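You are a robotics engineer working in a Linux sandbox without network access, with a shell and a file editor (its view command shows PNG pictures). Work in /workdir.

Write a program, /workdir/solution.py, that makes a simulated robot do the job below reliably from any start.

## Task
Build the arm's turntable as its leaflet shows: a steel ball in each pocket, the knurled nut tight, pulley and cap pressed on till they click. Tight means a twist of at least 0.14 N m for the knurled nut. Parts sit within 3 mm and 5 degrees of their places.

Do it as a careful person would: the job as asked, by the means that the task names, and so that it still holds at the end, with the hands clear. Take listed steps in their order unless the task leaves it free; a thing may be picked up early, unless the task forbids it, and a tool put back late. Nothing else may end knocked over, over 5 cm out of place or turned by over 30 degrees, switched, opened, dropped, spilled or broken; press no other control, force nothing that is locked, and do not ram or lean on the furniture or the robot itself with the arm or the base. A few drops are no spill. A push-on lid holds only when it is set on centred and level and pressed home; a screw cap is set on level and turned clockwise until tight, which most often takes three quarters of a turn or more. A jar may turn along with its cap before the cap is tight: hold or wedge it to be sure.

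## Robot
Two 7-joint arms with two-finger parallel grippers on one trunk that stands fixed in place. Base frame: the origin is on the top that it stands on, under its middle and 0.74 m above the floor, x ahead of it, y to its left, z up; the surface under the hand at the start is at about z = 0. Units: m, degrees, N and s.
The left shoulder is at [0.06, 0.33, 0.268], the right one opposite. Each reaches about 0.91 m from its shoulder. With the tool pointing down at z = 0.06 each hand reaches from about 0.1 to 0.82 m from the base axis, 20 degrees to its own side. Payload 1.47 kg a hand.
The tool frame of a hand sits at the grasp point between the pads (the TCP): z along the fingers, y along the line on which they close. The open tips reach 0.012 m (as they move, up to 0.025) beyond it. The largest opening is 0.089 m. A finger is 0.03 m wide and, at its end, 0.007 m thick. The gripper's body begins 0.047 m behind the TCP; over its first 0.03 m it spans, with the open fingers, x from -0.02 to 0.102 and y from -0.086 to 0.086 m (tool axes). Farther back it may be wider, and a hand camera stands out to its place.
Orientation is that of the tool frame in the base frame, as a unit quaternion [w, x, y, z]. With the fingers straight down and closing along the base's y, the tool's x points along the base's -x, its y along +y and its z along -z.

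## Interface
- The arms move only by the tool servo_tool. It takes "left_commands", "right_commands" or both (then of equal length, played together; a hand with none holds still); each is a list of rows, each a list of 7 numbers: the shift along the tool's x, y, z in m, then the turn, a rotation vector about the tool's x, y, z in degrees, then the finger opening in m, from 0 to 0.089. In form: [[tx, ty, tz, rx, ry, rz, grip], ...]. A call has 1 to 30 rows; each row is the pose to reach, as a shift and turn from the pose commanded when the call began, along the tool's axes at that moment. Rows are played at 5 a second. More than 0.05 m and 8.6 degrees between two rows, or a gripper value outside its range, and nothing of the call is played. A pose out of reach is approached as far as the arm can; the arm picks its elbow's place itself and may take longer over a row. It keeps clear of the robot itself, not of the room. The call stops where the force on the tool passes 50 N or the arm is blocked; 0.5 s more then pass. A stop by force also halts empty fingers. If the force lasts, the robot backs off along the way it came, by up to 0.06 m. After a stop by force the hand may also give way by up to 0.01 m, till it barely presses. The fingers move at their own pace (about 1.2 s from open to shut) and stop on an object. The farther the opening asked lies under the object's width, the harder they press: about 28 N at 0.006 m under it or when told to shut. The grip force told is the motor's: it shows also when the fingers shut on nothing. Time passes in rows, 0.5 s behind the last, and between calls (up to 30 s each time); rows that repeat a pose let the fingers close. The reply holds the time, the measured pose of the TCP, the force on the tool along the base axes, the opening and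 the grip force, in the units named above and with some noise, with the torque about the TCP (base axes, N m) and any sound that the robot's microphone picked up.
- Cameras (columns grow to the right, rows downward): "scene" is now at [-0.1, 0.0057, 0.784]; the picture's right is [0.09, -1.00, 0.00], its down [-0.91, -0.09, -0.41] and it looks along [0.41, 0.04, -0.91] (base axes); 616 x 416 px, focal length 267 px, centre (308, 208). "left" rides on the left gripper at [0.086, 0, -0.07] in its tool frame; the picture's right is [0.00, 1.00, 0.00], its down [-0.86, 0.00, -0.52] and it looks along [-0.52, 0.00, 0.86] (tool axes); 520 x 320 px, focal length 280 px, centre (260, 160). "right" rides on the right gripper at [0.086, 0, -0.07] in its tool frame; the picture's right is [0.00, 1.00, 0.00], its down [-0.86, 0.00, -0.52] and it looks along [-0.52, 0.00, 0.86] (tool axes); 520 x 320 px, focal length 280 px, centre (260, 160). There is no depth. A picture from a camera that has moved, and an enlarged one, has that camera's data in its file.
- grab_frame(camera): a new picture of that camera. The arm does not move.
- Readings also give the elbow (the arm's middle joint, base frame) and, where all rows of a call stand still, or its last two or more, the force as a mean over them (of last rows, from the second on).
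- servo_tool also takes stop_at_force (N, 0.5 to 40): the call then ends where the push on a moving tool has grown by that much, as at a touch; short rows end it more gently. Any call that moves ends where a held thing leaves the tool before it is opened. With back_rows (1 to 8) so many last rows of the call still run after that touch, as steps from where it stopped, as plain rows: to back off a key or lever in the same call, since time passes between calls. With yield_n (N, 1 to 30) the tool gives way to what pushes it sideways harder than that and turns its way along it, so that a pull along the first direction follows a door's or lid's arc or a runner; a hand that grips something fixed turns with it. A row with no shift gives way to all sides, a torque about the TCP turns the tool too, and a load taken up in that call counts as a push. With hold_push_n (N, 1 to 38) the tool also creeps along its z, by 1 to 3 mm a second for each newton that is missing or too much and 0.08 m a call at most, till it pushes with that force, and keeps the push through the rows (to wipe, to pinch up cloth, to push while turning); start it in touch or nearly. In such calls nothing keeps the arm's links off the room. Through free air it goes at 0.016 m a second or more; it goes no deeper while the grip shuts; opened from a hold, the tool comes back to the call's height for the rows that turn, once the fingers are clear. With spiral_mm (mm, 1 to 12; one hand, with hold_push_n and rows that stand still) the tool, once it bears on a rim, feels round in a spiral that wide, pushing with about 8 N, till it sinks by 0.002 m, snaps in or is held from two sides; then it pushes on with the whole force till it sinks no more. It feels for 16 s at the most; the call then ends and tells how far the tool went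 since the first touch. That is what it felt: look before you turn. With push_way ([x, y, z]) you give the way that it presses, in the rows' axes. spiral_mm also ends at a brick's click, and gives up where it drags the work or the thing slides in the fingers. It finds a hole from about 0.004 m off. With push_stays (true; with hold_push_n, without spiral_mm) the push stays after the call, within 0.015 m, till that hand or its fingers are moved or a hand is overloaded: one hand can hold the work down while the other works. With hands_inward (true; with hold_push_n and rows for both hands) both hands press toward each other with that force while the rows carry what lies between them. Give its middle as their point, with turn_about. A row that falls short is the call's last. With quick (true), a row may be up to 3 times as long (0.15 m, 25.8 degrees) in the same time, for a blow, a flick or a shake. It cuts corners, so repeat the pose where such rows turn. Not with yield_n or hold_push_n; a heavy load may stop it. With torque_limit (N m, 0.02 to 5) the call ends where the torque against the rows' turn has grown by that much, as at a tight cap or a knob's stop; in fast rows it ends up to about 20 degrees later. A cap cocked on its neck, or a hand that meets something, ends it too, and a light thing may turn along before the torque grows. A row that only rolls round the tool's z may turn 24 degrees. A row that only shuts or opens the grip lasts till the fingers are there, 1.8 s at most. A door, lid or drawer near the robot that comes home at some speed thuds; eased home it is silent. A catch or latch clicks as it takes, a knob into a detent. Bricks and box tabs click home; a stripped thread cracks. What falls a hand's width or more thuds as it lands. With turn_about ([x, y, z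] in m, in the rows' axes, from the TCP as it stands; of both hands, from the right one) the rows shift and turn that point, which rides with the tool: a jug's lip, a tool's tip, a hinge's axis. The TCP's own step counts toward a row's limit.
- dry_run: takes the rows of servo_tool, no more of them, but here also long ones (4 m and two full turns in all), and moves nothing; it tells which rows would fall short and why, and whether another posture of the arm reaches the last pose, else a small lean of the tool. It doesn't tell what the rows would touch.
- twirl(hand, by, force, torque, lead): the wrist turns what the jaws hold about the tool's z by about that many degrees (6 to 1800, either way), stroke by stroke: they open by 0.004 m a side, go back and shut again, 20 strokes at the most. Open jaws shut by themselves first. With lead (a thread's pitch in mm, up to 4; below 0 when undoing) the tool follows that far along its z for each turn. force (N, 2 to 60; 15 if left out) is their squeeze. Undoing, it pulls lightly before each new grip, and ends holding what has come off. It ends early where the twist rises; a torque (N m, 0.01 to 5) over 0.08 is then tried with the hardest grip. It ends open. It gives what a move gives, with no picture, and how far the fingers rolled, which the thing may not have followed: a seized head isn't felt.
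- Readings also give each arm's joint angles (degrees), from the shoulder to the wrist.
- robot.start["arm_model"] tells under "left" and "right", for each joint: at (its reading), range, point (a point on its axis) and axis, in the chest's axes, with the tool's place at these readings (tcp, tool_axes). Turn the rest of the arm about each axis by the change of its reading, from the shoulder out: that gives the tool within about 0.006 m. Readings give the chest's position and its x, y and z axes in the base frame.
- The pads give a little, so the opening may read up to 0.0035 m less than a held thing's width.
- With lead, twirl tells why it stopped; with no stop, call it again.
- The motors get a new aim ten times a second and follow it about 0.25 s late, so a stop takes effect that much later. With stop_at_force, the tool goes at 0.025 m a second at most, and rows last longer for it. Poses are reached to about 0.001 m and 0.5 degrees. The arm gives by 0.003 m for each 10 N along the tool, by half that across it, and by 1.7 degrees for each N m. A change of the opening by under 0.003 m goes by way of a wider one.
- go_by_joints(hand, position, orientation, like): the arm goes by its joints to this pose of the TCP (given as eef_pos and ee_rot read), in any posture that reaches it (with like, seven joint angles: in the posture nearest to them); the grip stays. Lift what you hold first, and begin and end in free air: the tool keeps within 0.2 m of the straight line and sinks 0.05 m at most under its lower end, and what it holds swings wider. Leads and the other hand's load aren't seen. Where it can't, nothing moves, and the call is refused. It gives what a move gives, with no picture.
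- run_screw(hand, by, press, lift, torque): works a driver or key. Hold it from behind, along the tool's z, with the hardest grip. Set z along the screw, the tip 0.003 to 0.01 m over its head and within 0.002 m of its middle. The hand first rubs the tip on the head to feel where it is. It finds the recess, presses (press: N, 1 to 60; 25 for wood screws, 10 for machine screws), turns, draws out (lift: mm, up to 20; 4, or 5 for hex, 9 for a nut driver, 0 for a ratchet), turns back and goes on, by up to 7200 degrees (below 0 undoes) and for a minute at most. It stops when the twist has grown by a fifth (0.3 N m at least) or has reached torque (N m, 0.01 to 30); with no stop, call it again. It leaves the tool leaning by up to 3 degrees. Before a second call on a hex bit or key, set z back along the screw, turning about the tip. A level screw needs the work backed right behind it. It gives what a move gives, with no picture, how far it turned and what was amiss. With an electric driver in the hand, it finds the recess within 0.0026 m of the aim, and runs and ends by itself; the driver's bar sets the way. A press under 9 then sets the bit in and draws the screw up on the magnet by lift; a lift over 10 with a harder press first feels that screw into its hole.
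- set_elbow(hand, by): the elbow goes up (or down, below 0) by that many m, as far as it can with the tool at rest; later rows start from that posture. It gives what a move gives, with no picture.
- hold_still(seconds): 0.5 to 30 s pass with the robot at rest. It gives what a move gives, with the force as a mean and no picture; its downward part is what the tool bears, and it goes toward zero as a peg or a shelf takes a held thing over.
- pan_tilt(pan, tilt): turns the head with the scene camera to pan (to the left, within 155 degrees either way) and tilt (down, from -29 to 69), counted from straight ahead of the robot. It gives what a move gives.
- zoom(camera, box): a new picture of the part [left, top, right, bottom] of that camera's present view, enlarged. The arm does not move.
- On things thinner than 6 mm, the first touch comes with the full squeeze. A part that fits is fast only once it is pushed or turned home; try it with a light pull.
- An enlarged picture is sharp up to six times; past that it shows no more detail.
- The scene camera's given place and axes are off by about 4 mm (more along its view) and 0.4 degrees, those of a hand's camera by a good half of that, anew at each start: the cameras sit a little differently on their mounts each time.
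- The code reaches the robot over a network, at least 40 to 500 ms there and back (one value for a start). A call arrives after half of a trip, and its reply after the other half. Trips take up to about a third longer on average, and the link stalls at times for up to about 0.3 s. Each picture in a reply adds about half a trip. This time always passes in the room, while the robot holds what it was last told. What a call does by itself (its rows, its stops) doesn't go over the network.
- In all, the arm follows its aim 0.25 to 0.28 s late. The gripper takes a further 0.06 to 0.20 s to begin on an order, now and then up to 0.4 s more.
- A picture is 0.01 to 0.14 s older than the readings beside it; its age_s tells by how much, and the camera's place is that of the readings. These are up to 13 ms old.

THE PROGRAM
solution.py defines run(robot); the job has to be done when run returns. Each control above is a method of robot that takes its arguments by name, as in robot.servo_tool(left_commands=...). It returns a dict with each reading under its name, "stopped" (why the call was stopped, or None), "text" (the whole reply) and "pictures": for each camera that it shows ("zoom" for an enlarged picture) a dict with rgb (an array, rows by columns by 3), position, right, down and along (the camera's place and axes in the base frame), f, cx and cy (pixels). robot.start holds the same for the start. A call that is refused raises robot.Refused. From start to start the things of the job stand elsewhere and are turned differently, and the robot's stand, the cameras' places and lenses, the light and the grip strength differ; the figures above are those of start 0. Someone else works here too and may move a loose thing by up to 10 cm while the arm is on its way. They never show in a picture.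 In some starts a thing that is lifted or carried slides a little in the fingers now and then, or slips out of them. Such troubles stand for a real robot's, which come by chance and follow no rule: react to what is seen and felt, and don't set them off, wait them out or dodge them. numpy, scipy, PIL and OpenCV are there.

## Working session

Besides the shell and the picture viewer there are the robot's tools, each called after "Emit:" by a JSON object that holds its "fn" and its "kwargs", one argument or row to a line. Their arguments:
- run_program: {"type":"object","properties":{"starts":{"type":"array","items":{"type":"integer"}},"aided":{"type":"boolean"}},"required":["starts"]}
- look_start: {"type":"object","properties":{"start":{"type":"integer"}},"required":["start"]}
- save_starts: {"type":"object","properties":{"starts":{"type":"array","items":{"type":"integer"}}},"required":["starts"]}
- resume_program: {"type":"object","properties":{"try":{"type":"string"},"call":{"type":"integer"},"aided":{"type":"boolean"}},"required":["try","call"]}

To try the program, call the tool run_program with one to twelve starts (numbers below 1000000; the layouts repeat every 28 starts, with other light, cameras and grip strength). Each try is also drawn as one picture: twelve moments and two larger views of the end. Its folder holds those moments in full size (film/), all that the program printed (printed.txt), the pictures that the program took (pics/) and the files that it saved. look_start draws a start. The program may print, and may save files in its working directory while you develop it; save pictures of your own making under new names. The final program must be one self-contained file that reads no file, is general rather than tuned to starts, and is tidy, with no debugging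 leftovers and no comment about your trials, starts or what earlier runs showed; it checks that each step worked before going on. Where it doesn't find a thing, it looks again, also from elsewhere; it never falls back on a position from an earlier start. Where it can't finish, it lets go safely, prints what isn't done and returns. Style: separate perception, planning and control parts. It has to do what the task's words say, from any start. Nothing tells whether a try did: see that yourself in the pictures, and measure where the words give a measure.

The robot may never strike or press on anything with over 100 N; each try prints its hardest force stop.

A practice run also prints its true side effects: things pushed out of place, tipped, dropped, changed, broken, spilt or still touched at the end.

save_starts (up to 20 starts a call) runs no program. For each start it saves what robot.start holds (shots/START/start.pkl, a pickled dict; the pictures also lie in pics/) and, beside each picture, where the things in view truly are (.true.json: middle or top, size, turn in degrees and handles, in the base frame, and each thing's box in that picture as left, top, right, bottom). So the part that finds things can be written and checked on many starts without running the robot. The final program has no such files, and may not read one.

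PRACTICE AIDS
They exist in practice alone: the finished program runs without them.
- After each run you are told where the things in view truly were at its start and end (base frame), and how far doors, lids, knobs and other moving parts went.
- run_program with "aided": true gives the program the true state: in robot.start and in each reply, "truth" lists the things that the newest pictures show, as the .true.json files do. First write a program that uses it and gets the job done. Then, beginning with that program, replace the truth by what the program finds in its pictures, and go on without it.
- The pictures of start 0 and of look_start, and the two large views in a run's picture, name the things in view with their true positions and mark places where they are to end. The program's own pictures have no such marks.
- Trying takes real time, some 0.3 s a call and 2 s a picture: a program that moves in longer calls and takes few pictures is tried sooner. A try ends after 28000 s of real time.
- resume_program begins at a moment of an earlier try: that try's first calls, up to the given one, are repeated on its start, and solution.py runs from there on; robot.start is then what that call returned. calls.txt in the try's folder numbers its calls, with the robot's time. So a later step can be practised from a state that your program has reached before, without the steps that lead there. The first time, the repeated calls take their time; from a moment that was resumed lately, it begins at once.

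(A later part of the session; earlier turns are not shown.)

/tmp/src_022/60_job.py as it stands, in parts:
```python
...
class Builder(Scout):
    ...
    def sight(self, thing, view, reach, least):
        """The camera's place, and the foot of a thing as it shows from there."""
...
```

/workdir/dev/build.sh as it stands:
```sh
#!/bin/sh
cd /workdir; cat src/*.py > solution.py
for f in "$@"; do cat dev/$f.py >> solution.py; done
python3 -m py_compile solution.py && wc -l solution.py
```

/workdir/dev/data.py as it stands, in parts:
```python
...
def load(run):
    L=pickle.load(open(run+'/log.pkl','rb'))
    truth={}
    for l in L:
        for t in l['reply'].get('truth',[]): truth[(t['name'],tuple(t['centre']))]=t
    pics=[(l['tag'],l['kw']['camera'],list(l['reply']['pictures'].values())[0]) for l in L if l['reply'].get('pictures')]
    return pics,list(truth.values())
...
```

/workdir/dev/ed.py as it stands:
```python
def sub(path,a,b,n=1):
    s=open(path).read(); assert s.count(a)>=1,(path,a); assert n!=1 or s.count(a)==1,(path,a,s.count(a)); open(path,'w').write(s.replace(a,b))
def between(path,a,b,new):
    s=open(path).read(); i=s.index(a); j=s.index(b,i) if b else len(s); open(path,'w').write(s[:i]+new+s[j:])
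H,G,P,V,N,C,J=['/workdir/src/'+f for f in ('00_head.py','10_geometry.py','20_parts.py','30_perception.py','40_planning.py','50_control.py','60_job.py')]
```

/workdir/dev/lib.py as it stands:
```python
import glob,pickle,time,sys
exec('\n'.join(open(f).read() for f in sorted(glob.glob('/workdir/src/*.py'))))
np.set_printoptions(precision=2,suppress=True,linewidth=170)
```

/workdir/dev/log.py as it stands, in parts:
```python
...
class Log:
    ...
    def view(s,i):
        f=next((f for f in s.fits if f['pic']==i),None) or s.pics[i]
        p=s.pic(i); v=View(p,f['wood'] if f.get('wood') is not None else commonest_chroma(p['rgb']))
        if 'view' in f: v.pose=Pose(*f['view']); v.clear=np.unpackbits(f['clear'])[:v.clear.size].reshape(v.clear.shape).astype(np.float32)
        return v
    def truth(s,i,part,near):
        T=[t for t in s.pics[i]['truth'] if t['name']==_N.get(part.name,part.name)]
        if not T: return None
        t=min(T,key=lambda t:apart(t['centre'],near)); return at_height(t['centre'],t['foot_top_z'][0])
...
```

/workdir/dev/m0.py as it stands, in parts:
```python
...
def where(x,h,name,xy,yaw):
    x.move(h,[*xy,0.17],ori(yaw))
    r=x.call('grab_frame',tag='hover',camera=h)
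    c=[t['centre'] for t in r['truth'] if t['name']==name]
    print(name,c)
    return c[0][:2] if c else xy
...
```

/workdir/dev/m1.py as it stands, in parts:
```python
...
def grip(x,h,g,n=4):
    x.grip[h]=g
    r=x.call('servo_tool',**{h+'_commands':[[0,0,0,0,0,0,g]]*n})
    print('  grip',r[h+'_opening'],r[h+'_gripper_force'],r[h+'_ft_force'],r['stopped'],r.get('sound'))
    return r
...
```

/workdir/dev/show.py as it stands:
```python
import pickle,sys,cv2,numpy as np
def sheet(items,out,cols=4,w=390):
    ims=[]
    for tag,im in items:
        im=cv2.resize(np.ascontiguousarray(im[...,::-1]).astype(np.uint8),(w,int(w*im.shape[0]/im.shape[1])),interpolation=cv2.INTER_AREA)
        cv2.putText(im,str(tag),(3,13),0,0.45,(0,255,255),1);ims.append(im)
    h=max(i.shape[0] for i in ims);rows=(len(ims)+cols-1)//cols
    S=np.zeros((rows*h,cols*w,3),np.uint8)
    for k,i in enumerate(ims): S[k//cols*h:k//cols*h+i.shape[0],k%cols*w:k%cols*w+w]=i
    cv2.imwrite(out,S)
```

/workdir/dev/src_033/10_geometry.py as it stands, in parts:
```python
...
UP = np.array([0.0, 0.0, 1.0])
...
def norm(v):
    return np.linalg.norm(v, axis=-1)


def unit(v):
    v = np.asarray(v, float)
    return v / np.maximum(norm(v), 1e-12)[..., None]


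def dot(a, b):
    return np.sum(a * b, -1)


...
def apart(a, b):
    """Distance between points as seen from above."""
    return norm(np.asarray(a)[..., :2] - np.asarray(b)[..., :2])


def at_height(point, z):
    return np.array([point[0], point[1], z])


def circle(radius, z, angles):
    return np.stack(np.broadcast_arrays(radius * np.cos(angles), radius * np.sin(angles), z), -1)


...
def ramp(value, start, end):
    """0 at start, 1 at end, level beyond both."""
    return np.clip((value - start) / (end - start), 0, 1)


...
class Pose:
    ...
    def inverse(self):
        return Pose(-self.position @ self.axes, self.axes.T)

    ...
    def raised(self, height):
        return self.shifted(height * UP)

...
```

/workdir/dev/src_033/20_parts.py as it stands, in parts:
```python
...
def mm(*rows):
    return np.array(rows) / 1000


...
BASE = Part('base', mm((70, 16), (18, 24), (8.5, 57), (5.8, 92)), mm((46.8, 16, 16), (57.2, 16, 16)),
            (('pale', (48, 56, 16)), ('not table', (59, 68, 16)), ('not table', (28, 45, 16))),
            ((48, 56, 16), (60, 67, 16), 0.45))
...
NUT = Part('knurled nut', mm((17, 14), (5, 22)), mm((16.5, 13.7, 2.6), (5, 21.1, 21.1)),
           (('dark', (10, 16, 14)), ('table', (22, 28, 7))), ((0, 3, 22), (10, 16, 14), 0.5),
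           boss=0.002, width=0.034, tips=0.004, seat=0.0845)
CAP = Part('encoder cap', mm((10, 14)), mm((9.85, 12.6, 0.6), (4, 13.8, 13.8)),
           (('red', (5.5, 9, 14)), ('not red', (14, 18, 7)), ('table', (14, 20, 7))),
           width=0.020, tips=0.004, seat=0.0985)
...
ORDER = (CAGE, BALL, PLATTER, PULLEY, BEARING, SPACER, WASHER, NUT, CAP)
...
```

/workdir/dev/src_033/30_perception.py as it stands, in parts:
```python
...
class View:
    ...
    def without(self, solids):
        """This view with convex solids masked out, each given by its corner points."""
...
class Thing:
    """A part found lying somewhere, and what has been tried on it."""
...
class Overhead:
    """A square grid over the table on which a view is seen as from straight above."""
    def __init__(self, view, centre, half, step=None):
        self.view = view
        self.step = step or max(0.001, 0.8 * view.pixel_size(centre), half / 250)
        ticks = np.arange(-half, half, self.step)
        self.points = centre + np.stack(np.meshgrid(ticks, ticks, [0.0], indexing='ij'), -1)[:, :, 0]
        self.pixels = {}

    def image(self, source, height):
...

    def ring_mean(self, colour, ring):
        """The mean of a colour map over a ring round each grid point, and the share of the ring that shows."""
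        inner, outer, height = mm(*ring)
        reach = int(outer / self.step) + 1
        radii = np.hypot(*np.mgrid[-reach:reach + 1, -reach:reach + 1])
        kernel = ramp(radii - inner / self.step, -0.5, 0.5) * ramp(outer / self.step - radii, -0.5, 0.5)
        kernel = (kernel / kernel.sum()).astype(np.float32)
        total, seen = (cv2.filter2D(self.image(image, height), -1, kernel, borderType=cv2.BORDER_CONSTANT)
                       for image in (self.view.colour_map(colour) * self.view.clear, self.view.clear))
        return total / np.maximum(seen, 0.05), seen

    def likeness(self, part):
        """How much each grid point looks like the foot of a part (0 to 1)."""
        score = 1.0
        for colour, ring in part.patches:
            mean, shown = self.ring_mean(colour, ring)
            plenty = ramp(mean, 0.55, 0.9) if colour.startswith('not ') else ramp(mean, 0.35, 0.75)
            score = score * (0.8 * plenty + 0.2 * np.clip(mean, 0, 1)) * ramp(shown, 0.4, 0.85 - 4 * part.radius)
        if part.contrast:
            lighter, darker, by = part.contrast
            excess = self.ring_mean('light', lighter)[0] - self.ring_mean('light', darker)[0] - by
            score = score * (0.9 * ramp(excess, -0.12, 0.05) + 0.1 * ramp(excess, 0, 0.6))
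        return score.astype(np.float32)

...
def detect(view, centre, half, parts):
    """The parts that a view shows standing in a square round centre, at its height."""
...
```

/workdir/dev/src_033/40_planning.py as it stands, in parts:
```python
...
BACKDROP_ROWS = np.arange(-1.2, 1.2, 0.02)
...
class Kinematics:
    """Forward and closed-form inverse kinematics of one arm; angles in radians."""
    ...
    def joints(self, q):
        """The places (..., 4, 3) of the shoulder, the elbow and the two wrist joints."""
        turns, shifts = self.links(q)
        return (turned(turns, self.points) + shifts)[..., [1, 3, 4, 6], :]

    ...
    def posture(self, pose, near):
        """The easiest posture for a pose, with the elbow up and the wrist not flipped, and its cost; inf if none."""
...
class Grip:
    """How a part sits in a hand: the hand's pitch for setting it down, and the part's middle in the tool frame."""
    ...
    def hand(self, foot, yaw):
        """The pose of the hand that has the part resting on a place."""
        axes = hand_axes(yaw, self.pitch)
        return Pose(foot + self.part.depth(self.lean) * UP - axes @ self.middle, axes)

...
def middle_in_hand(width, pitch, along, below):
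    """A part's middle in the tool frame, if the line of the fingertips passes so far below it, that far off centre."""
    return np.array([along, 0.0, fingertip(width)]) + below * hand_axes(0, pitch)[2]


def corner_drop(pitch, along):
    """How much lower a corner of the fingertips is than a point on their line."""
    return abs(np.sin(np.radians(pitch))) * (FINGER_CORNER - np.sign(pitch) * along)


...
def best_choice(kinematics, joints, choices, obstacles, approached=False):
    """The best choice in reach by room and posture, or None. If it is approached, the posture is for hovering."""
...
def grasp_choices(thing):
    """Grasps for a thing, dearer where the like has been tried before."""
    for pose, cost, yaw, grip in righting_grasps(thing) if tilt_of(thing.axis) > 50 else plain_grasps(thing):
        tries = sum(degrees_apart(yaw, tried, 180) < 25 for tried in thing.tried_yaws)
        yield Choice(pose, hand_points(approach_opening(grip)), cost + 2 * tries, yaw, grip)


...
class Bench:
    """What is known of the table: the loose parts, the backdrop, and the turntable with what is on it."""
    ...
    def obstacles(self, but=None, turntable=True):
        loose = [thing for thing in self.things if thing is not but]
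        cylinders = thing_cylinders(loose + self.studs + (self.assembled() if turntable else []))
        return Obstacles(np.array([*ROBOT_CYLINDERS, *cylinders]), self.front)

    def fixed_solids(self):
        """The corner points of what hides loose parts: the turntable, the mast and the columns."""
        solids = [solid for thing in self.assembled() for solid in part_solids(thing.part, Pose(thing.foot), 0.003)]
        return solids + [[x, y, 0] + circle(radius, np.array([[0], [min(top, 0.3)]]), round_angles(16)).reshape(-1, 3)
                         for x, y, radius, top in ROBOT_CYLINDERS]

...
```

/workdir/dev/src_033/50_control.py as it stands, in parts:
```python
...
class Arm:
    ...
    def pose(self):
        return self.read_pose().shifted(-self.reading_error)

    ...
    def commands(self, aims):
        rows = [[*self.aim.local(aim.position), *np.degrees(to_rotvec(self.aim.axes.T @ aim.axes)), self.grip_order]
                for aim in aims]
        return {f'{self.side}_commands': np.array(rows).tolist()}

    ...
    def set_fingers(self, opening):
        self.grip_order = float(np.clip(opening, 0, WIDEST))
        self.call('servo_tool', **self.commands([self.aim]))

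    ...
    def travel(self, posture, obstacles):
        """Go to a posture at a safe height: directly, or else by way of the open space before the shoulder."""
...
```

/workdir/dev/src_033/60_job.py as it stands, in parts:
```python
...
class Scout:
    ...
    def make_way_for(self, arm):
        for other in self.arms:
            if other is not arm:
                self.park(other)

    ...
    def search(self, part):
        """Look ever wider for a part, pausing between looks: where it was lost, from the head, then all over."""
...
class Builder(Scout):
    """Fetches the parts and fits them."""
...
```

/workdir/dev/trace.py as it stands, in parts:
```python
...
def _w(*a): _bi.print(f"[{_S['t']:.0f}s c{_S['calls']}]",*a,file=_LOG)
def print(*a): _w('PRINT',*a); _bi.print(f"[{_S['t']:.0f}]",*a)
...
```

```bash
cd /workdir && grep -E 'c49\]   pic|c51\]   pic' runs/034_start15/trace.txt; grep -E 'c72\]   pic|c74\]   pic' runs/034_start16/trace.txt; grep front runs/034_start20/trace.txt | cut -c1-500
cat > dev/col.py <<'EOF'


# ======== dev: how near to its own column can the hand come
import re as _re
def _run(robot):
    b=Builder(robot); b.make_way_for(None); b.bench.mounted.append(BASE)
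    arm=b.arms[1]; K=arm.kinematics; col=at_height(K.shoulder,0); ob=b.bench.obstacles()
    for bearing in (7,60):
        out=circle(1,0,np.radians(bearing))
        for rel,pitch in ((180,30),(180,21),(180,38),(150,30),(210,30),(0,-30),(0,-45),(0,-55),(40,-50),(-40,-50)):
            along=0.008*np.sign(pitch); tips=max(CAP.tips,corner_drop(pitch,along)+0.002)
            g=Grip(CAP,pitch,middle_in_hand(CAP.width,pitch,along,CAP.height/2-tips))
            hover=g.hand(col+0.17*out,bearing+rel).raised(0.1)
            best,cost=K.posture(hover,arm.joints)
            if best is None: _bi.print(bearing,rel,pitch,'none'); continue
            q=K.inverse(hover); q=q[(abs(q[:,2])<1.9)&(abs(q[:,4])<1.9)&(q[:,5]>0.05)]
            J=K.joints(q); sw=dot(J[:,1]-K.shoulder,unit(np.cross(UP,J[:,3]-K.shoulder)))
            res=[]
            for want in (0,-0.08,0.08) if rel in(180,0) else (0,):
                p=q[abs(sw-want).argmin()] if want else best
                try: arm.travel(p,ob)
                except Mishap as m: res.append('refused'); continue
                rs=np.arange(0.16,0.07,-0.003)[:29]
                aims=[g.hand(col+r*out,bearing+rel) for r in rs]
                t=robot.dry_run(**arm.commands(aims))['text']
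                m=_re.search(r'row (\d+): ([^;]*);',t)
                res.append((round(float(sw[abs(sw-want).argmin()]),2),m and (round(1000*rs[int(m[1])-1]),m[2][-22:]),'other' if 'another posture' in t else ''))
            _bi.print(bearing,rel,pitch,round(cost,1),*res)
EOF
dev/build.sh trace col
```

```text
[73s c49]   pic 27 {'camera': 'right', 'box': [135, 27, 383, 180]}
[75s c51]   pic 28 {'camera': 'right', 'box': [195, 107, 321, 184]}
[99s c72]   pic 37 {'camera': 'right', 'box': [135, 25, 386, 179]}
[101s c74]   pic 38 {'camera': 'right', 'box': [199, 109, 324, 186]}
[42s c35] front [676.0, 688.0, 732.0, 732.0, 732.0, 732.0, 732.0, 732.0, 732.0, 732.0, 684.0, 604.0, 556.0, 552.0, 552.0, 552.0, 552.0, 552.0, 552.0, 552.0, 552.0, 552.0, 552.0, 552.0, 552.0, 552.0, 552.0, 552.0, 552.0, 552.0, 552.0, 552.0, 552.0, 608.0, 732.0, 732.0, 732.0, 732.0, 732.0, 732.0, 732.0, 732.0, 732.0, 732.0, 732.0, 732.0, 732.0, 732.0, 732.0, 544.0]
2231 solution.py
```

Emit:
{"fn": "run_program", "kwargs": {
  "starts": [16],
  "aided": true
}}

```text
start 16: the program ran to its end; ended at 149 s after 90 calls; force stops 0; side effects: none; picture: runs/035_start16/film.png
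truly, at the start (base frame, m): turntable base middle [0.323, -0.02, 0.046], turned -90.0 degrees; ball cage middle [0.285, 0.205, 0.009], turned 2.0 degrees; steel ball middle [0.303, -0.328, 0.01], turned -115.0 degrees; steel ball middle [0.465, -0.056, 0.01], turned -139.0 degrees; steel ball middle [0.306, 0.09, 0.01], turned 92.0 degrees; steel ball middle [0.419, -0.26, 0.01], turned -29.0 degrees; steel ball middle [0.358, -0.285, 0.01], turned -92.0 degrees; platter middle [0.514, 0.216, 0.014], turned -77.0 degrees; sealed bearing middle [0.216, 0.063, 0.005], turned 82.0 degrees; brass washer middle [0.304, -0.191, 0.009], turned -62.0 degrees; toothed pulley middle [0.446, 0.015, 0.007], turned 164.0 degrees; knurled nut middle [0.456, -0.181, 0.011], turned -145.0 degrees; encoder cap middle [0.153, -0.319, 0.007], turned 7.0 degrees; turntable leaflet middle [0.626, -0.111, 0.133], turned -90.0 degrees; blue fuse middle [0.366, 0.355, 0.019], turned -90.0 degrees; red fuse middle [0.308, 0.355, 0.019], turned -90.0 degrees
truly, at the end (base frame, m): turntable base middle [0.323, -0.02, 0.046], turned -90.0 degrees; ball cage middle [0.285, 0.205, 0.009], turned 2.0 degrees; steel ball middle [0.129, -0.101, 0.01], turned 88.0 degrees; steel ball middle [0.465, -0.056, 0.01], turned -139.0 degrees; steel ball middle [0.306, 0.09, 0.01], turned 92.0 degrees; steel ball middle [0.173, -0.139, 0.01], turned -84.0 degrees; platter middle [0.514, 0.216, 0.014], turned -77.0 degrees; sealed bearing middle [0.216, 0.063, 0.005], turned 82.0 degrees; brass washer middle [0.304, -0.191, 0.009], turned -62.0 degrees; toothed pulley middle [0.446, 0.015, 0.007], turned 164.0 degrees; knurled nut middle [0.456, -0.181, 0.011], turned -145.0 degrees; encoder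 cap middle [0.153, -0.319, 0.007], turned 7.0 degrees; terminal block middle [0.32, 0.42, 0.011], turned -90.0 degrees; terminal block middle [0.392, 0.42, 0.011], turned -90.0 degrees; red fuse middle [0.308, 0.355, 0.019], turned -90.0 degrees; yellow fuse middle [0.25, 0.355, 0.019], turned -90.0 degrees
7 180 30 0.2 (0.01, (76, " meet the robot's body"), '') (-0.09, (76, " meet the robot's body"), '') (0.08, (76, " meet the robot's body"), '')
7 180 21 0.1 (0.01, (88, " meet the robot's body"), '') (-0.09, (88, " meet the robot's body"), '') (0.08, (88, " meet the robot's body"), '')
7 180 38 0.1 (0.01, None, '') (-0.09, None, '') (0.08, None, '')
7 150 30 0.2 (0.0, (103, " meet the robot's body"), '')
7 210 30 0.1 (-0.01, (103, " meet the robot's body"), '')
7 0 -30 1.2 (0.04, (115, " meet the robot's body"), '') (-0.09, (115, " meet the robot's body"), '') (0.08, (115, " meet the robot's body"), '')
7 0 -45 1.1 (0.04, (79, " meet the robot's body"), '') (-0.09, (79, " meet the robot's body"), '') (0.08, (79, " meet the robot's body"), '')
7 0 -55 1.4 (0.04, None, '') (-0.09, None, '') (0.08, None, '')
7 40 -50 0.8 (-0.01, (103, " meet the robot's body"), '')
7 -40 -50 1.8 (-0.0, (106, " meet the robot's body"), '')
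60 180 30 0.7 (0.01, (76, " meet the robot's body"), '') (-0.09, (76, " meet the robot's body"), '') (0.08, (76, " meet the robot's body"), '')
60 180 21 0.1 (0.01, (82, " meet the robot's body"), '') (-0.09, (82, " meet the robot's body"), '') (0.08, (82, " meet the robot's body"), '')
60 180 38 0.1 (0.01, None, '') (-0.09, None, '') (0.08, None, '')
60 150 30 0.2 (0.0, (103, " meet the robot's body"), '')
60 210 30 0.1 (-0.01, (85, " meet the robot's body"), '')
60 0 -30 1.2 (0.04, (106, " meet the robot's body"), '') (-0.09, (106, " meet the robot's body"), '') (0.08, (106, " meet the robot's body"), '')
60 0 -45 1.1 (0.04, None, '') (-0.09, None, '') (0.08, None, '')
60 0 -55 1.4 (0.04, None, '') (-0.09, None, '') (0.08, None, '')
60 40 -50 4.0 (-0.01, (85, " meet the robot's body"), '')
60 -40 -50 1.9 (-0.0, (103, " meet the robot's body"), '')
```

```bash
cd /workdir && cat > dev/col.py <<'EOF'


# ======== dev: how near to a column can the hand come
import re as _re
def _run(robot):
    b=Builder(robot); b.make_way_for(None); b.bench.mounted.append(BASE); D=[]
    col=at_height(b.arms[1].kinematics.shoulder,0); ob=b.bench.obstacles()
    for arm,bearings in ((b.arms[1],(7,80)),(b.arms[0],(50,))):
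      b.make_way_for(arm); K=arm.kinematics; arm.set_fingers(0.03)
      for bearing in bearings:
        out=circle(1,0,np.radians(bearing))
        for rel,pitch in ((180,30),(188,30),(200,30),(225,30),(150,30),(180,12),(180,21),(180,38),(0,-30),(0,-45),(0,-55),(0,-65),(10,-55),(25,-55),(-45,-55),(90,0),(180,0),(0,0)):
            along=0.008*np.sign(pitch); tips=max(CAP.tips,corner_drop(pitch,along)+0.002)
            g=Grip(CAP,pitch,middle_in_hand(CAP.width,pitch,along,CAP.height/2-tips))
            hover=g.hand(col+0.2*out,bearing+rel).raised(0.1)
            best,cost=K.posture(hover,arm.joints)
            if best is None: _w('COL',arm.side,bearing,rel,pitch,'none'); continue
            try: arm.travel(best,ob)
            except Mishap as m: _w('COL',arm.side,bearing,rel,pitch,'refused'); continue
            res=[]
            for dz in (0,0.03):
                aims=[g.hand(col+r*out,bearing+rel).raised(dz) for r in (0.2,0.02)]
                t=robot.dry_run(**arm.commands(aims))['text']
                m=_re.search(r'row 2: ([^;]*); short by ([\d.]+) m and (\d+)',t)
                res.append(m and (round(20+1000*float(m[2])),m[3],m[1][-14:]))
                if m: D.append((arm.side,bearing,rel,pitch,dz,aims[1].position+float(m[2])*out-col,aims[1].axes,m[1],int(m[3])))
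            _w('COL',arm.side,bearing,rel,pitch,round(cost,1),*res)
    _pk.dump(D,open('col.pkl','wb'))
EOF
dev/build.sh trace col; cd dev; python3 log.py 2 034_start15: 27 28 034_start16: 37 38
```

```text
2231 solution.py
```

Emit:
{"fn": "run_program", "kwargs": {
  "starts": [16],
  "aided": true
}}

```text
start 16: the program ran to its end; ended at 144 s after 179 calls; force stops 0; side effects: none; picture: runs/036_start16/film.png
truly, at the start (base frame, m): turntable base middle [0.323, -0.02, 0.046], turned -90.0 degrees; ball cage middle [0.285, 0.205, 0.009], turned 2.0 degrees; steel ball middle [0.303, -0.328, 0.01], turned -115.0 degrees; steel ball middle [0.465, -0.056, 0.01], turned -139.0 degrees; steel ball middle [0.306, 0.09, 0.01], turned 92.0 degrees; steel ball middle [0.419, -0.26, 0.01], turned -29.0 degrees; steel ball middle [0.358, -0.285, 0.01], turned -92.0 degrees; platter middle [0.514, 0.216, 0.014], turned -77.0 degrees; sealed bearing middle [0.216, 0.063, 0.005], turned 82.0 degrees; brass washer middle [0.304, -0.191, 0.009], turned -62.0 degrees; toothed pulley middle [0.446, 0.015, 0.007], turned 164.0 degrees; knurled nut middle [0.456, -0.181, 0.011], turned -145.0 degrees; encoder cap middle [0.153, -0.319, 0.007], turned 7.0 degrees; turntable leaflet middle [0.626, -0.111, 0.133], turned -90.0 degrees; blue fuse middle [0.366, 0.355, 0.019], turned -90.0 degrees; red fuse middle [0.308, 0.355, 0.019], turned -90.0 degrees
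truly, at the end (base frame, m): turntable base middle [0.323, -0.02, 0.046], turned -90.0 degrees; ball cage middle [0.285, 0.205, 0.009], turned 2.0 degrees; steel ball middle [0.303, -0.328, 0.01], turned -115.0 degrees; steel ball middle [0.129, -0.101, 0.01], turned 88.0 degrees; steel ball middle [0.465, -0.056, 0.01], turned -139.0 degrees; steel ball middle [0.306, 0.09, 0.01], turned 92.0 degrees; steel ball middle [0.419, -0.26, 0.01], turned -29.0 degrees; steel ball middle [0.198, -0.004, 0.01], turned -118.0 degrees; steel ball middle [0.259, -0.101, 0.01], turned -149.0 degrees; steel ball middle [0.358, -0.285, 0.01], turned -92.0 degrees; steel ball middle [0.173, -0.139, 0.01], turned -84.0 degrees; steel ball middle [0.273, -0.382, 0.01], turned 138.0 degrees; platter middle [0.514, 0.216, 0.014], turned -77.0 degrees; sealed bearing middle [0.216, 0.063, 0.005], turned 82.0 degrees; nylon spacer middle [0.199, -0.058, 0.007], turned 171.0 degrees; brass washer middle [0.304, -0.191, 0.009], turned -62.0 degrees
```

```bash
cd /workdir && grep COL runs/036_start16/trace.txt | cut -d' ' -f4- | sed "s/\"e robot's body\"/B/g; s/'0', //g"
```

```text
right 7 180 30 0.2 (96, B) (106, B)
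right 7 188 30 0.0 (97, B) (108, B)
right 7 200 30 0.1 (100, B) (112, B)
right 7 225 30 0.1 (109, B) (114, B)
right 7 150 30 0.2 (106, B) (115, B)
right 7 180 12 0.1 (129, B) (114, B)
right 7 180 21 0.1 (99, B) (108, ' the shoulder)')
right 7 180 38 0.1 (93, B) (103, B)
right 7 0 -30 1.3 (119, B) (119, B)
right 7 0 -45 1.2 (91, B) (102, B)
right 7 0 -55 1.5 (88, B) (99, B)
right 7 0 -65 1.3 (86, B) (96, B)
right 7 10 -55 1.1 (90, B) (102, B)
right 7 25 -55 1.3 (95, B) (106, B)
right 7 -45 -55 0.7 (103, B) (112, B)
right 7 90 0 2.4 (177, ' the shoulder)') (164, ' the shoulder)')
right 7 180 0 1.6 (177, ' the shoulder)') (171, ' the shoulder)')
right 7 0 0 2.1 None None
right 80 180 30 4.1 (82, B) (92, B)
right 80 188 30 5.0 (79, B) (89, B)
right 80 200 30 7.0 (82, B) (91, B)
right 80 225 30 9.4 None None
right 80 150 30 0.2 (91, B) (99, B)
right 80 180 12 0.2 (130, B) (109, ' the shoulder)')
right 80 180 21 2.1 (86, B) (105, ' the shoulder)')
right 80 180 38 4.1 (79, B) (91, B)
right 80 0 -30 4.8 (110, B) (114, B)
right 80 0 -45 5.9 (76, B) (88, B)
right 80 0 -55 4.7 (73, B) (85, B)
right 80 0 -65 5.1 (71, B) (82, B)
right 80 10 -55 8.2 (72, B) (82, B)
right 80 25 -55 11.3 None (149, B)
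right 80 -45 -55 0.7 (88, B) (95, B)
right 80 90 0 2.4 (177, ' the shoulder)') (165, ' the shoulder)')
right 80 180 0 1.6 (177, ' the shoulder)') (172, ' the shoulder)')
right 80 0 0 2.1 None None
left 50 180 30 3.0 (90, B) (100, B)
left 50 188 30 2.7 (88, B) (97, B)
left 50 200 30 2.8 (90, B) (101, B)
left 50 225 30 2.9 (98, B) (108, B)
left 50 150 30 3.0 (100, B) (108, B)
left 50 180 12 3.5 (129, ' the other arm') (136, ' the other arm')
left 50 180 21 3.0 (93, ' the other arm') (103, ' the other arm')
left 50 180 38 2.6 (88, B) (98, B)
left 50 0 -30 4.7 (114, B) (113, B)
left 50 0 -45 2.3 (85, B) (97, B)
left 50 0 -55 2.0 (82, B) (94, B)
left 50 0 -65 2.0 (79, B) (90, B)
left 50 10 -55 2.7 (79, B) (90, B)
left 50 25 -55 none
left 50 -45 -55 2.3 (96, B) (104, B)
left 50 90 0 3.8 (174, ' the other arm') (178, ' the other arm')
left 50 180 0 3.4 (174, ' the other arm') (173, ' the other arm')
left 50 0 0 refused
```

View /workdir/dev/m.png

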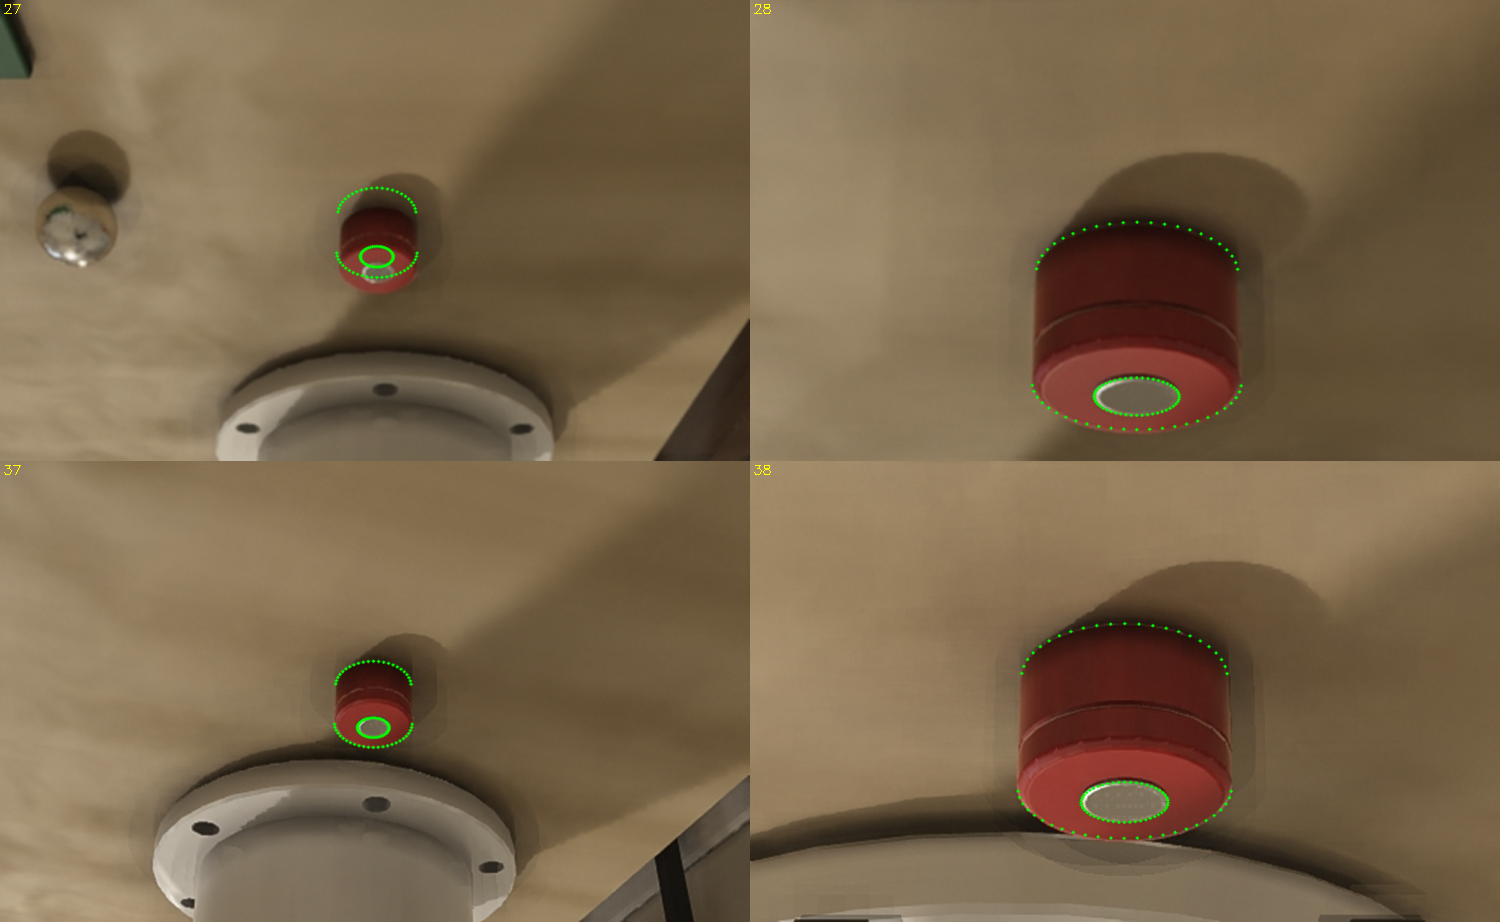

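```bash
cd /workdir && cat > dev/t_col.py <<'EOF'
import sys; sys.path.insert(0,'dev')
from lib import *
D=[d for d in pickle.load(open('runs/036_start16/col.pkl','rb')) if 'body' in d[7] and d[8]==0 and d[3] not in(12,-30) and norm(d[5][:2])<0.14]
st=pickle.load(open('shots/0/start.pkl','rb')); K=Kinematics(st['arm_model']['right'],np.array(st['chest position'])); print(K.shoulder*1000,len(D))
P=np.array([d[5] for d in D]); A=np.array([d[6] for d in D])
def f(x):
    pts=np.stack([P+A@(x[:3]*[1,s,1]) for s in(1,-1)])
    return norm(pts-x[3:6]).min(0)-x[6]
r=least_squares(f,[0,0.02,0,0,0,0.08,0.1],loss='soft_l1',f_scale=0.001); print('sphere',r.x*1000,np.std(f(r.x))*1000,abs(f(r.x)).max()*1000)
def f(x):
    pts=np.stack([P+A@(x[:3]*[1,s,1]) for s in(1,-1)])
    return (norm(pts[...,:2]-x[3:5])-x[5]*pts[...,2]).min(0)-x[6]
r=least_squares(f,[0,0.02,0,0,0,0.3,0.1],loss='soft_l1',f_scale=0.001); print('cone',r.x*1000,np.std(f(r.x))*1000,abs(f(r.x)).max()*1000)
for d,e in zip(D,f(r.x)):
    if abs(e)>0.002: print(d[:5],round(e*1000,1))
EOF
python3 dev/t_col.py
python3 - <<'EOF'
import json,glob,numpy as np
for s in sorted(int(p.split('/')[-1]) for p in glob.glob('/workdir/shots/*')):
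    print(s,end=' ')
EOF
```

```text
[  60.1 -330.   268.2] 68
sphere [-0.19 16.    9.9  17.11 -1.62 66.27 92.18] 0.9607547694804578 3.4101672765665807
cone [ -0.2   16.15   9.98  17.03  -1.68 337.36  73.52] 1.008815303745334 3.527780174600592
('right', 7, 225, 30, 0.03) -3.5
('right', 80, -45, -55, 0.03) -3.1
('left', 50, -45, -55, 0.03) -2.4
0 1 2 3 4 5 6 7 8 9 10 11 12 13 
```

Emit:
{"fn": "save_starts", "kwargs": {
  "starts": [14,15,16,17,18,19,20]
}}

```text
shots/14: start.pkl, pics/000_scene.true.json, pics/000_right.true.json, pics/000_left.true.json
shots/15: start.pkl, pics/000_scene.true.json, pics/000_right.true.json, pics/000_left.true.json
shots/16: start.pkl, pics/000_scene.true.json, pics/000_right.true.json, pics/000_left.true.json
shots/17: start.pkl, pics/000_scene.true.json, pics/000_right.true.json, pics/000_left.true.json
shots/18: start.pkl, pics/000_scene.true.json, pics/000_right.true.json, pics/000_left.true.json
shots/19: start.pkl, pics/000_scene.true.json, pics/000_right.true.json, pics/000_left.true.json
shots/20: start.pkl, pics/000_scene.true.json, pics/000_right.true.json, pics/000_left.true.json
```

```bash
cd /workdir && cat > dev/t_dist.py <<'EOF'
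import json,glob,numpy as np
N=('steel ball','sealed bearing','nylon spacer','brass washer','toothed pulley','knurled nut','encoder cap','platter','ball cage')
R=dict(zip(N,(9.5,16,9.5,13,29.5,17,10,68,69.5)))
rows=[]
for s in sorted(int(p.split('/')[-1]) for p in glob.glob('/workdir/shots/*')):
    T={}
    for f in glob.glob(f'/workdir/shots/{s}/pics/*.true.json'):
        d=json.load(open(f)); d=d if isinstance(d,list) else d.get('things',d)
        for t in d: T[(t['name'],tuple(t['centre']))]=t
    base=[t for t in T.values() if t['name']=='turntable base']; leaf=[t for t in T.values() if t['name']=='turntable leaflet']
    P=[t for t in T.values() if t['name'] in N]
    c=lambda t:np.array(t['centre'][:2])*1000
    col=min((min(np.hypot(*(c(t)-[60,y])) for y in(330,-330))-R[t['name']],t['name'][-6:],*c(t)) for t in P)
    mast=min((np.hypot(*c(t))-R[t['name']],t['name'][-6:],*c(t)) for t in P)
    lf=leaf and min([(c(leaf[0])[0]-c(t)[0]-R[t['name']]-78,t['name'][-6:]) for t in P if abs(c(t)[1]-c(leaf[0])[1])<200] or [(0,)])
    f=lambda x:[round(v) if not isinstance(v,str) else v for v in x]
    print(s,len(P),'base',base and f(c(base[0])),'col',f(col),'mast',f(mast),'leaf',f(lf),'y',base and f([min(c(t)[1] for t in P)-c(base[0])[1],max(c(t)[1] for t in P)-c(base[0])[1]]),'x',f([min(c(t)[0] for t in P),max(c(t)[0] for t in P)]))
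EOF
python3 dev/t_dist.py | tr -d "',"
```

```text
0 15 base [225 32] col [113 l cage 209 224] mast [128 l ball 114 -77] leaf [] y [-364 277] x [45 439]
1 10 base [336 39] col [158 l cage 266 234] mast [285 l cage 266 234] leaf [38 l ball] y [-422 195] x [266 554]
2 13 base [323 -20] col [135 l cage 215 196] mast [221 l cage 215 196] leaf [56 pulley] y [-322 247] x [215 569]
3 10 base [191 -17] col [181 l cage 280 211] mast [281 l cage 280 211] leaf [44 earing] y [-209 228] x [280 494]
4 15 base [180 10] col [101 l cage 166 196] mast [184 l ball 149 -123] leaf [] y [-368 222] x [149 509]
5 15 base [224 -16] col [158 l cage 222 170] mast [145 l ball 84 -130] leaf [] y [-369 246] x [84 567]
6 15 base [261 -35] col [147 spacer 66 -174] mast [115 l ball 124 2] leaf [] y [-283 260] x [66 497]
7 15 base [305 -24] col [114 spacer 182 -350] mast [144 l ball 146 -48] leaf [] y [-326 245] x [146 605]
8 15 base [235 -37] col [173 earing 161 -170] mast [206 l cage 232 149] leaf [] y [-217 244] x [161 540]
9 11 base [326 -32] col [178 l cage 250 171] mast [233 l cage 250 171] leaf [47 er cap] y [-297 274] x [250 520]
10 15 base [314 -408] col [135 earing 207 -363] mast [230 l cage 236 -185] leaf [] y [-334 225] x [97 507]
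11 15 base [363 -437] col [91 l ball 130 -402] mast [152 l cage 135 -175] leaf [] y [-329 272] x [119 541]
12 15 base [320 -29] col [120 l ball 184 -294] mast [193 l cage 203 167] leaf [] y [-343 232] x [151 618]
13 15 base [313 5] col [93 l cage 168 209] mast [111 l ball 118 23] leaf [] y [-306 221] x [118 513]
14 15 base [303 -16] col [103 l ball 105 -227] mast [127 l ball 136 -9] leaf [] y [-370 265] x [105 491]
15 15 base [323 -20] col [141 l ball 191 -255] mast [145 l ball 154 -6] leaf [] y [-355 248] x [100 528]
16 12 base [323 -20] col [84 er cap 153 -319] mast [209 earing 216 63] leaf [72 pulley] y [-308 236] x [153 514]
17 15 base [324 -38] col [121 l cage 202 203] mast [209 earing 216 -63] leaf [] y [-304 251] x [202 510]
18 15 base [269 -13] col [113 l ball 177 -295] mast [126 l ball 56 -123] leaf [] y [-282 216] x [56 591]
19 15 base [361 -13] col [116 l ball 126 -223] mast [120 l ball 127 25] leaf [] y [-333 211] x [95 602]
20 15 base [323 30] col [139 l ball 123 -196] mast [149 l ball 151 49] leaf [] y [-313 232] x [123 524]
```

```bash
cd /workdir && cat > dev/t_leaf.py <<'EOF'
import sys; sys.path.insert(0,'dev')
from lib import *
st=pickle.load(open('shots/20/start.pkl','rb')); K={s:Kinematics(st['arm_model'][s],np.array(st['chest position'])) for s in('left','right')}
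b=Bench(np.array([0.323,0.03,0])); b.mounted=[BASE,*ORDER[:7]]; b.front=np.where((BACKDROP_ROWS>-0.27)&(BACKDROP_ROWS<0.15),0.552,0.732)
for x in (0.52,0.534,0.54):
  for s,k in K.items():
    t=Thing(NUT,np.array([x,-0.047,0])); c=best_choice(k,np.radians(st[s+'_joint angles']),grasp_choices(t),b.obstacles(),True)
    print(x,s,c and (c.yaw,c.grip.pitch,c.grip.middle*1000,round(c.cost,2),round(c.crowding,2)))
EOF
python3 dev/t_leaf.py; awk '$2>680 && $2<860' runs/033_start20/calls.txt | awk '{printf "%s:%d:%s ", $1,$2,substr($4,1,2)}' | cut -c1-2600
```

```text
0.52 left (np.int64(0), 0, array([ 0.  ,  0.  , 17.68]), np.float64(0.35), np.float64(0.04))
0.52 right (np.int64(0), 0, array([ 0.  ,  0.  , 17.68]), np.float64(0.2), np.float64(0.04))
0.534 left (np.int64(0), 0, array([ 0.  ,  0.  , 17.68]), np.float64(1.66), np.float64(0.66))
0.534 right (np.int64(0), 0, array([ 0.  ,  0.  , 17.68]), np.float64(1.52), np.float64(0.66))
0.54 left (np.int64(0), 0, array([-8.  ,  0.  , 17.68]), np.float64(3.74), np.float64(0.55))
0.54 right (np.int64(0), 0, array([-8.  ,  0.  , 17.68]), np.float64(3.6), np.float64(0.55))
391:681:go 392:681:zo 393:683:go 394:683:zo 395:686:go 396:686:zo 397:688:go 398:688:zo 399:699:go 400:700:zo 401:701:go 402:701:zo 403:704:go 404:704:zo 405:706:go 406:706:zo 407:708:go 408:708:zo 409:716:go 410:719:go 411:719:zo 412:721:go 413:723:go 414:723:zo 415:725:go 416:725:zo 417:727:go 418:728:go 419:728:zo 420:730:go 421:730:zo 422:738:se 423:740:go 424:740:zo 425:746:go 426:748:go 427:750:go 428:750:zo 429:752:go 430:753:go 431:753:zo 432:755:go 433:755:zo 434:757:go 435:759:go 436:759:zo 437:761:go 438:761:zo 439:768:se 440:769:go 441:770:zo 442:774:go 443:777:go 444:777:zo 445:778:go 446:780:go 447:780:zo 448:782:go 449:782:zo 450:784:go 451:785:go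 452:785:zo 453:787:go 454:787:zo 455:798:go 456:798:zo 457:799:zo 458:799:zo 459:800:zo 460:801:zo 461:802:zo 462:804:go 463:805:zo 464:806:go 465:806:zo 466:809:go 467:809:zo 468:811:go 469:811:zo 470:812:go 471:812:zo 472:820:go 473:820:zo 474:827:go 475:827:zo 476:828:go 477:828:zo 478:831:go 479:831:zo 480:833:go 481:833:zo 482:835:go 483:835:zo 484:841:go 485:841:zo 486:846:go 487:848:go 488:850:go 489:851:zo 490:854:go 491:856:go 492:858:go 493:858:zo 
```

```bash
cd /workdir && grep -E "detect|look_round|survey|look_over|RECOG" runs/034_start16/trace.txt | sed -E "s/\('(ball|washer|nut|pulley|bearing|spacer|cage|platter)'[^)]*\),? ?//g" | cut -c1-150 | grep -v 'detect \[\]' | head -40; grep -E "detect|look_round|survey" runs/034_start15/trace.txt | sed -E "s/\('(ball|washer|nut|pulley|bearing|spacer|cage|platter)'[^)]*\),? ?//g" | cut -c1-150| grep -v 'detect \[\]'
cat > dev/t_obl.py <<'EOF'
from log import *
items=[]
for run,i,foot in (('034_start15',27,(0.1805,-0.3283,0)),('034_start16',37,(0.153,-0.319,0))):
    L=Log(run); v=L.view(i); foot=np.array(foot); print(np.degrees(np.arccos(unit(v.pose.position-foot)[2])))
    b=Bench(np.array([0.323,-0.02,0])); b.mounted=[BASE]; v=v.without(b.fixed_solids())
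    o=Overhead(v,foot,0.04); c=len(o.points)//2
    for col,ring in CAP.patches: m,s=o.ring_mean(col,ring); print(col,m[c-8:c+12:2,c],s[c,c])
    print(o.likeness(CAP)[c-8:c+12:2,c])
    items.append((run,(np.dstack([v.colours['red'],v.colours['table'],1-v.clear])*255).astype(np.uint8)))
sheet(items,'m.png',cols=2,w=520)
EOF
cd dev; python3 t_obl.py
```

```text
[7s c4]   detect [('base', 317.0, -15.0, 1.0)]
[36s c27] survey
[39s c31]   detect [('cap', 310.0, 358.0, 0.58)]
[39s c34] survey
[39s c37]   detect [('cap', 310.0, 358.0, 0.59)]
[39s c40] look_round  
[58s c42] look_round  
[67s c47]   detect [('cap', 153.0, -321.0, 1.0), ]
[76s c52]   detect [('cap', 160.0, -317.0, 0.81)]
[81s c58] survey
[84s c64]   detect [('cap', 310.0, 358.0, 0.6)]
[84s c67] look_round  
[94s c69]   detect [('cap', 152.0, -319.0, 1.0)]
[99s c72]   detect [('cap', 160.0, -317.0, 0.81)]
[107s c79] look_over encoder cap 
[114s c91]   RECOGNISE encoder cap 5 pics to 43 0.04 ([152.0, -319.0, 7.0], 'tilt', 0, 'score', 1.41, '') TRUE ([153.0, -319.0, 7.0], 0)
[122s c94]   detect [('cap', 160.0, -316.0, 0.81)]
[137s c107]   detect [('cap', 153.0, -319.0, 0.95)]
[145s c118]   detect [('cap', 153.0, -319.0, 0.95)]
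[159s c131]   detect [('cap', 161.0, -316.0, 0.81)]
[167s c142]   detect [('cap', 160.0, -317.0, 0.81)]
[172s c148] look_over encoder cap 
[179s c160]   RECOGNISE encoder cap 5 pics to 58 0.04 ([153.0, -319.0, 7.0], 'tilt', 0, 'score', 1.42, '') TRUE ([153.0, -319.0, 7.0], 0)
[192s c165]   detect [('cap', 160.0, -316.0, 0.81)]
[7s c4]   detect [('base', 323.0, -28.0, 1.0)]
[36s c27] survey
[38s c34] survey
[38s c40] look_round  
[61s c44]   detect [('cap', 180.0, -329.0, 1.0)]
[73s c49]   detect [('cap', 187.0, -329.0, 0.81), ]
49.65027940722815
red [0.23 0.3  0.47 0.78 0.98 0.97 0.87 0.82 0.83 0.89] 1.0
not red [0.8  0.81 0.8  0.76 0.76 0.81 0.84 0.86 0.86 0.84] 1.0
table [0.81 0.82 0.81 0.79 0.78 0.78 0.79 0.79 0.79 0.79] 1.0
[0.03 0.04 0.23 0.58 0.6  0.71 0.78 0.81 0.81 0.77]
49.396353988204176
red [0.56 0.56 0.71 0.91 0.99 0.99 0.89 0.78 0.74 0.75] 0.7823499
not red [0.7  0.72 0.75 0.79 0.81 0.8  0.82 0.85 0.86 0.83] 0.892059
table [0.7  0.73 0.76 0.79 0.81 0.81 0.8  0.79 0.79 0.79] 0.8608467
[0.   0.03 0.16 0.42 0.67 0.71 0.74 0.79 0.78 0.73]
```

View /workdir/dev/m.png

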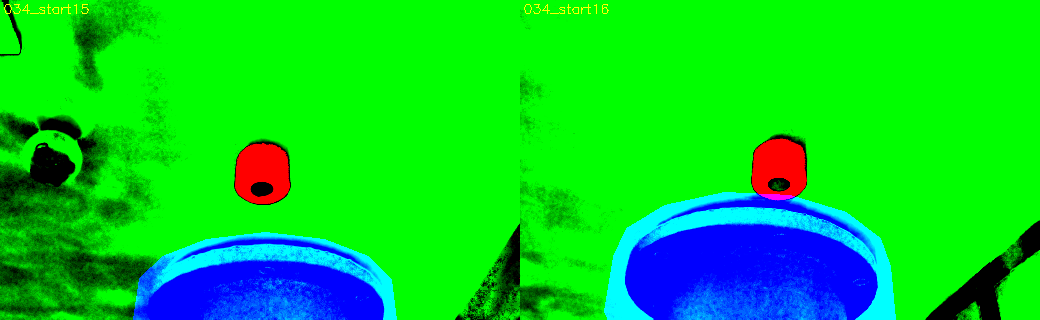

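```bash
cd /workdir/dev && cat > t_det3.py <<'EOF'
from log import *
import collections
out=[]
for run in sorted(glob.glob('/workdir/runs/032_*')+glob.glob('/workdir/runs/034_*')):
    L=Log(run.split('/')[-1])
    for i,p in enumerate(L.pics):
        if 'half' not in p or p['half']>0.17: continue
        v=L.view(i); v.clear=np.unpackbits(p['clear'])[:v.clear.size].reshape(v.clear.shape).astype(np.float32)
        obl=np.degrees(np.arccos(unit(v.pose.position-p['centre'])[2]))
        for t in detect(v,p['centre'],p['half'],ORDER):
            tr=L.truth(i,t.part,t.foot); out.append((run[-12:],i,p['cam']=='scene',round(obl),t.part.name,t.foot,t.score,None if tr is None else apart(tr,t.foot)))
pickle.dump(out,open(sys.argv[1],'wb')); print(len(out))
EOF
time python3 t_det3.py /tmp/old.pkl
cat > m10.py <<'EOF'
from ed import *
sub(V,'''        self.pixels = {}
''','''        self.pixels, self.sight = {}, view.pose.position - centre
''')
between(V,'    def ring_mean(self, colour, ring):','        kernel = ramp(radii','''    def ring_mean(self, colour, ring, wall=0.0):
        """The mean of a colour map over a ring round each grid point, and the share of the ring that shows.

        In a slanting view the ring is drawn out, to stay clear of a wall of the given height within it.
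        """
        inner, outer, height = mm(*ring)
        stretch = wall * np.clip(norm(self.sight[:2]) / self.sight[2] - 0.5, 0, 1) / self.step
        reach, way = int(outer / self.step + stretch) + 1, unit(self.sight[:2])
        offsets = np.dstack(np.mgrid[-reach:reach + 1, -reach:reach + 1])
        radii = norm(offsets - np.clip(offsets @ way, -stretch, stretch)[..., None] * way)
''')
sub(V,'''            mean, shown = self.ring_mean(colour, ring)
''','''            inner, _, height = mm(*ring)
            mean, shown = self.ring_mean(colour, ring, (part.body[0, 1] - height) * (inner > part.radius))
''')
EOF
python3 m10.py; python3 t_det3.py /tmp/new.pkl
cat > t_cmp.py <<'EOF'
import pickle,numpy as np,collections
A,B=(pickle.load(open(f'/tmp/{n}.pkl','rb')) for n in('old','new'))
def match(a,B): return next((b for b in B if b[:2]==a[:2] and b[4]==a[4] and np.linalg.norm(a[5]-b[5])<0.012),None)
S=collections.defaultdict(list)
for a in A:
    b=match(a,B)
    if b is None:
        if a[6]>0.62: print('lost',a[:5],np.round(a[5][:2],3),round(a[6],2),a[7])
    elif a[3]>27: S[(a[2],a[4])].append((a[6],b[6],a[7] if a[7] and a[7]<0.012 else np.nan,b[7] if b[7] and b[7]<0.012 else np.nan))
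for b in B:
    if match(b,A) is None and b[6]>0.62: print('new',b[:5],np.round(b[5][:2],3),round(b[6],2),b[7])
for k,v in sorted(S.items()):
    v=np.array(v); print(k,len(v),v[:,:2].mean(0).round(3),(v[:,1]-v[:,0]).min().round(2),(v[:,1]-v[:,0]).max().round(2),'err',(np.nanmean(v[:,2:],0)*1000).round(1),(np.nanmax(v[:,2:],0)*1000).round(1))
EOF
python3 t_cmp.py 2>/dev/null
```

```text
575
578
lost ('032_start169', 19, True, 40, 'encoder cap') [0.31  0.359] 0.74 None
new ('032_start171', 19, True, 39, 'encoder cap') [0.312 0.356] 0.7 0.5116856034084073
new ('/034_start16', 25, True, 39, 'encoder cap') [0.31  0.358] 0.74 0.6955342872229111
(False, 'ball cage') 3 [0.839 0.84 ] 0.0 0.0 err [2.1 2.1] [3. 3.]
(False, 'bearing') 1 [0.997 0.999] 0.0 0.0 err [0.7 0.7] [0.7 0.7]
(False, 'encoder cap') 9 [0.842 0.989] 0.04 0.19 err [5.8 2.4] [7.9 3.2]
(False, 'spacer') 1 [0.962 0.985] 0.02 0.02 err [1.  0.2] [1.  0.2]
(False, 'steel ball') 26 [0.885 0.898] -0.02 0.15 err [3.1 2.6] [6.1 5. ]
(False, 'washer') 2 [0.997 0.999] 0.0 0.0 err [5.6 4.6] [6.1 5.1]
(True, 'ball cage') 4 [0.999 0.999] 0.0 0.0 err [0.9 0.9] [1.6 1.6]
(True, 'bearing') 11 [0.996 0.997] 0.0 0.0 err [1.9 1.9] [3.5 3.5]
(True, 'encoder cap') 14 [0.905 0.938] 0.01 0.15 err [2.2 2.4] [2.7 2.7]
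(True, 'knurled nut') 20 [0.973 0.972] -0.0 0.0 err [3.1 3.6] [3.5 4.5]
(True, 'platter') 21 [0.999 0.999] 0.0 0.0 err [2.7 3. ] [9.1 9.1]
(True, 'pulley') 18 [0.995 0.998] 0.0 0.0 err [2.3 2.3] [3. 3.]
(True, 'spacer') 17 [0.975 0.984] 0.0 0.02 err [2.5 2.4] [3.3 3. ]
(True, 'steel ball') 94 [0.91  0.919] -0.02 0.06 err [2.6 2.7] [7.5 6.1]
(True, 'washer') 13 [0.996 0.997] 0.0 0.0 err [3.6 3.5] [6.8 6.2]
real	4m24.816s
user	4m25.635s
sys	0m9.435s
```

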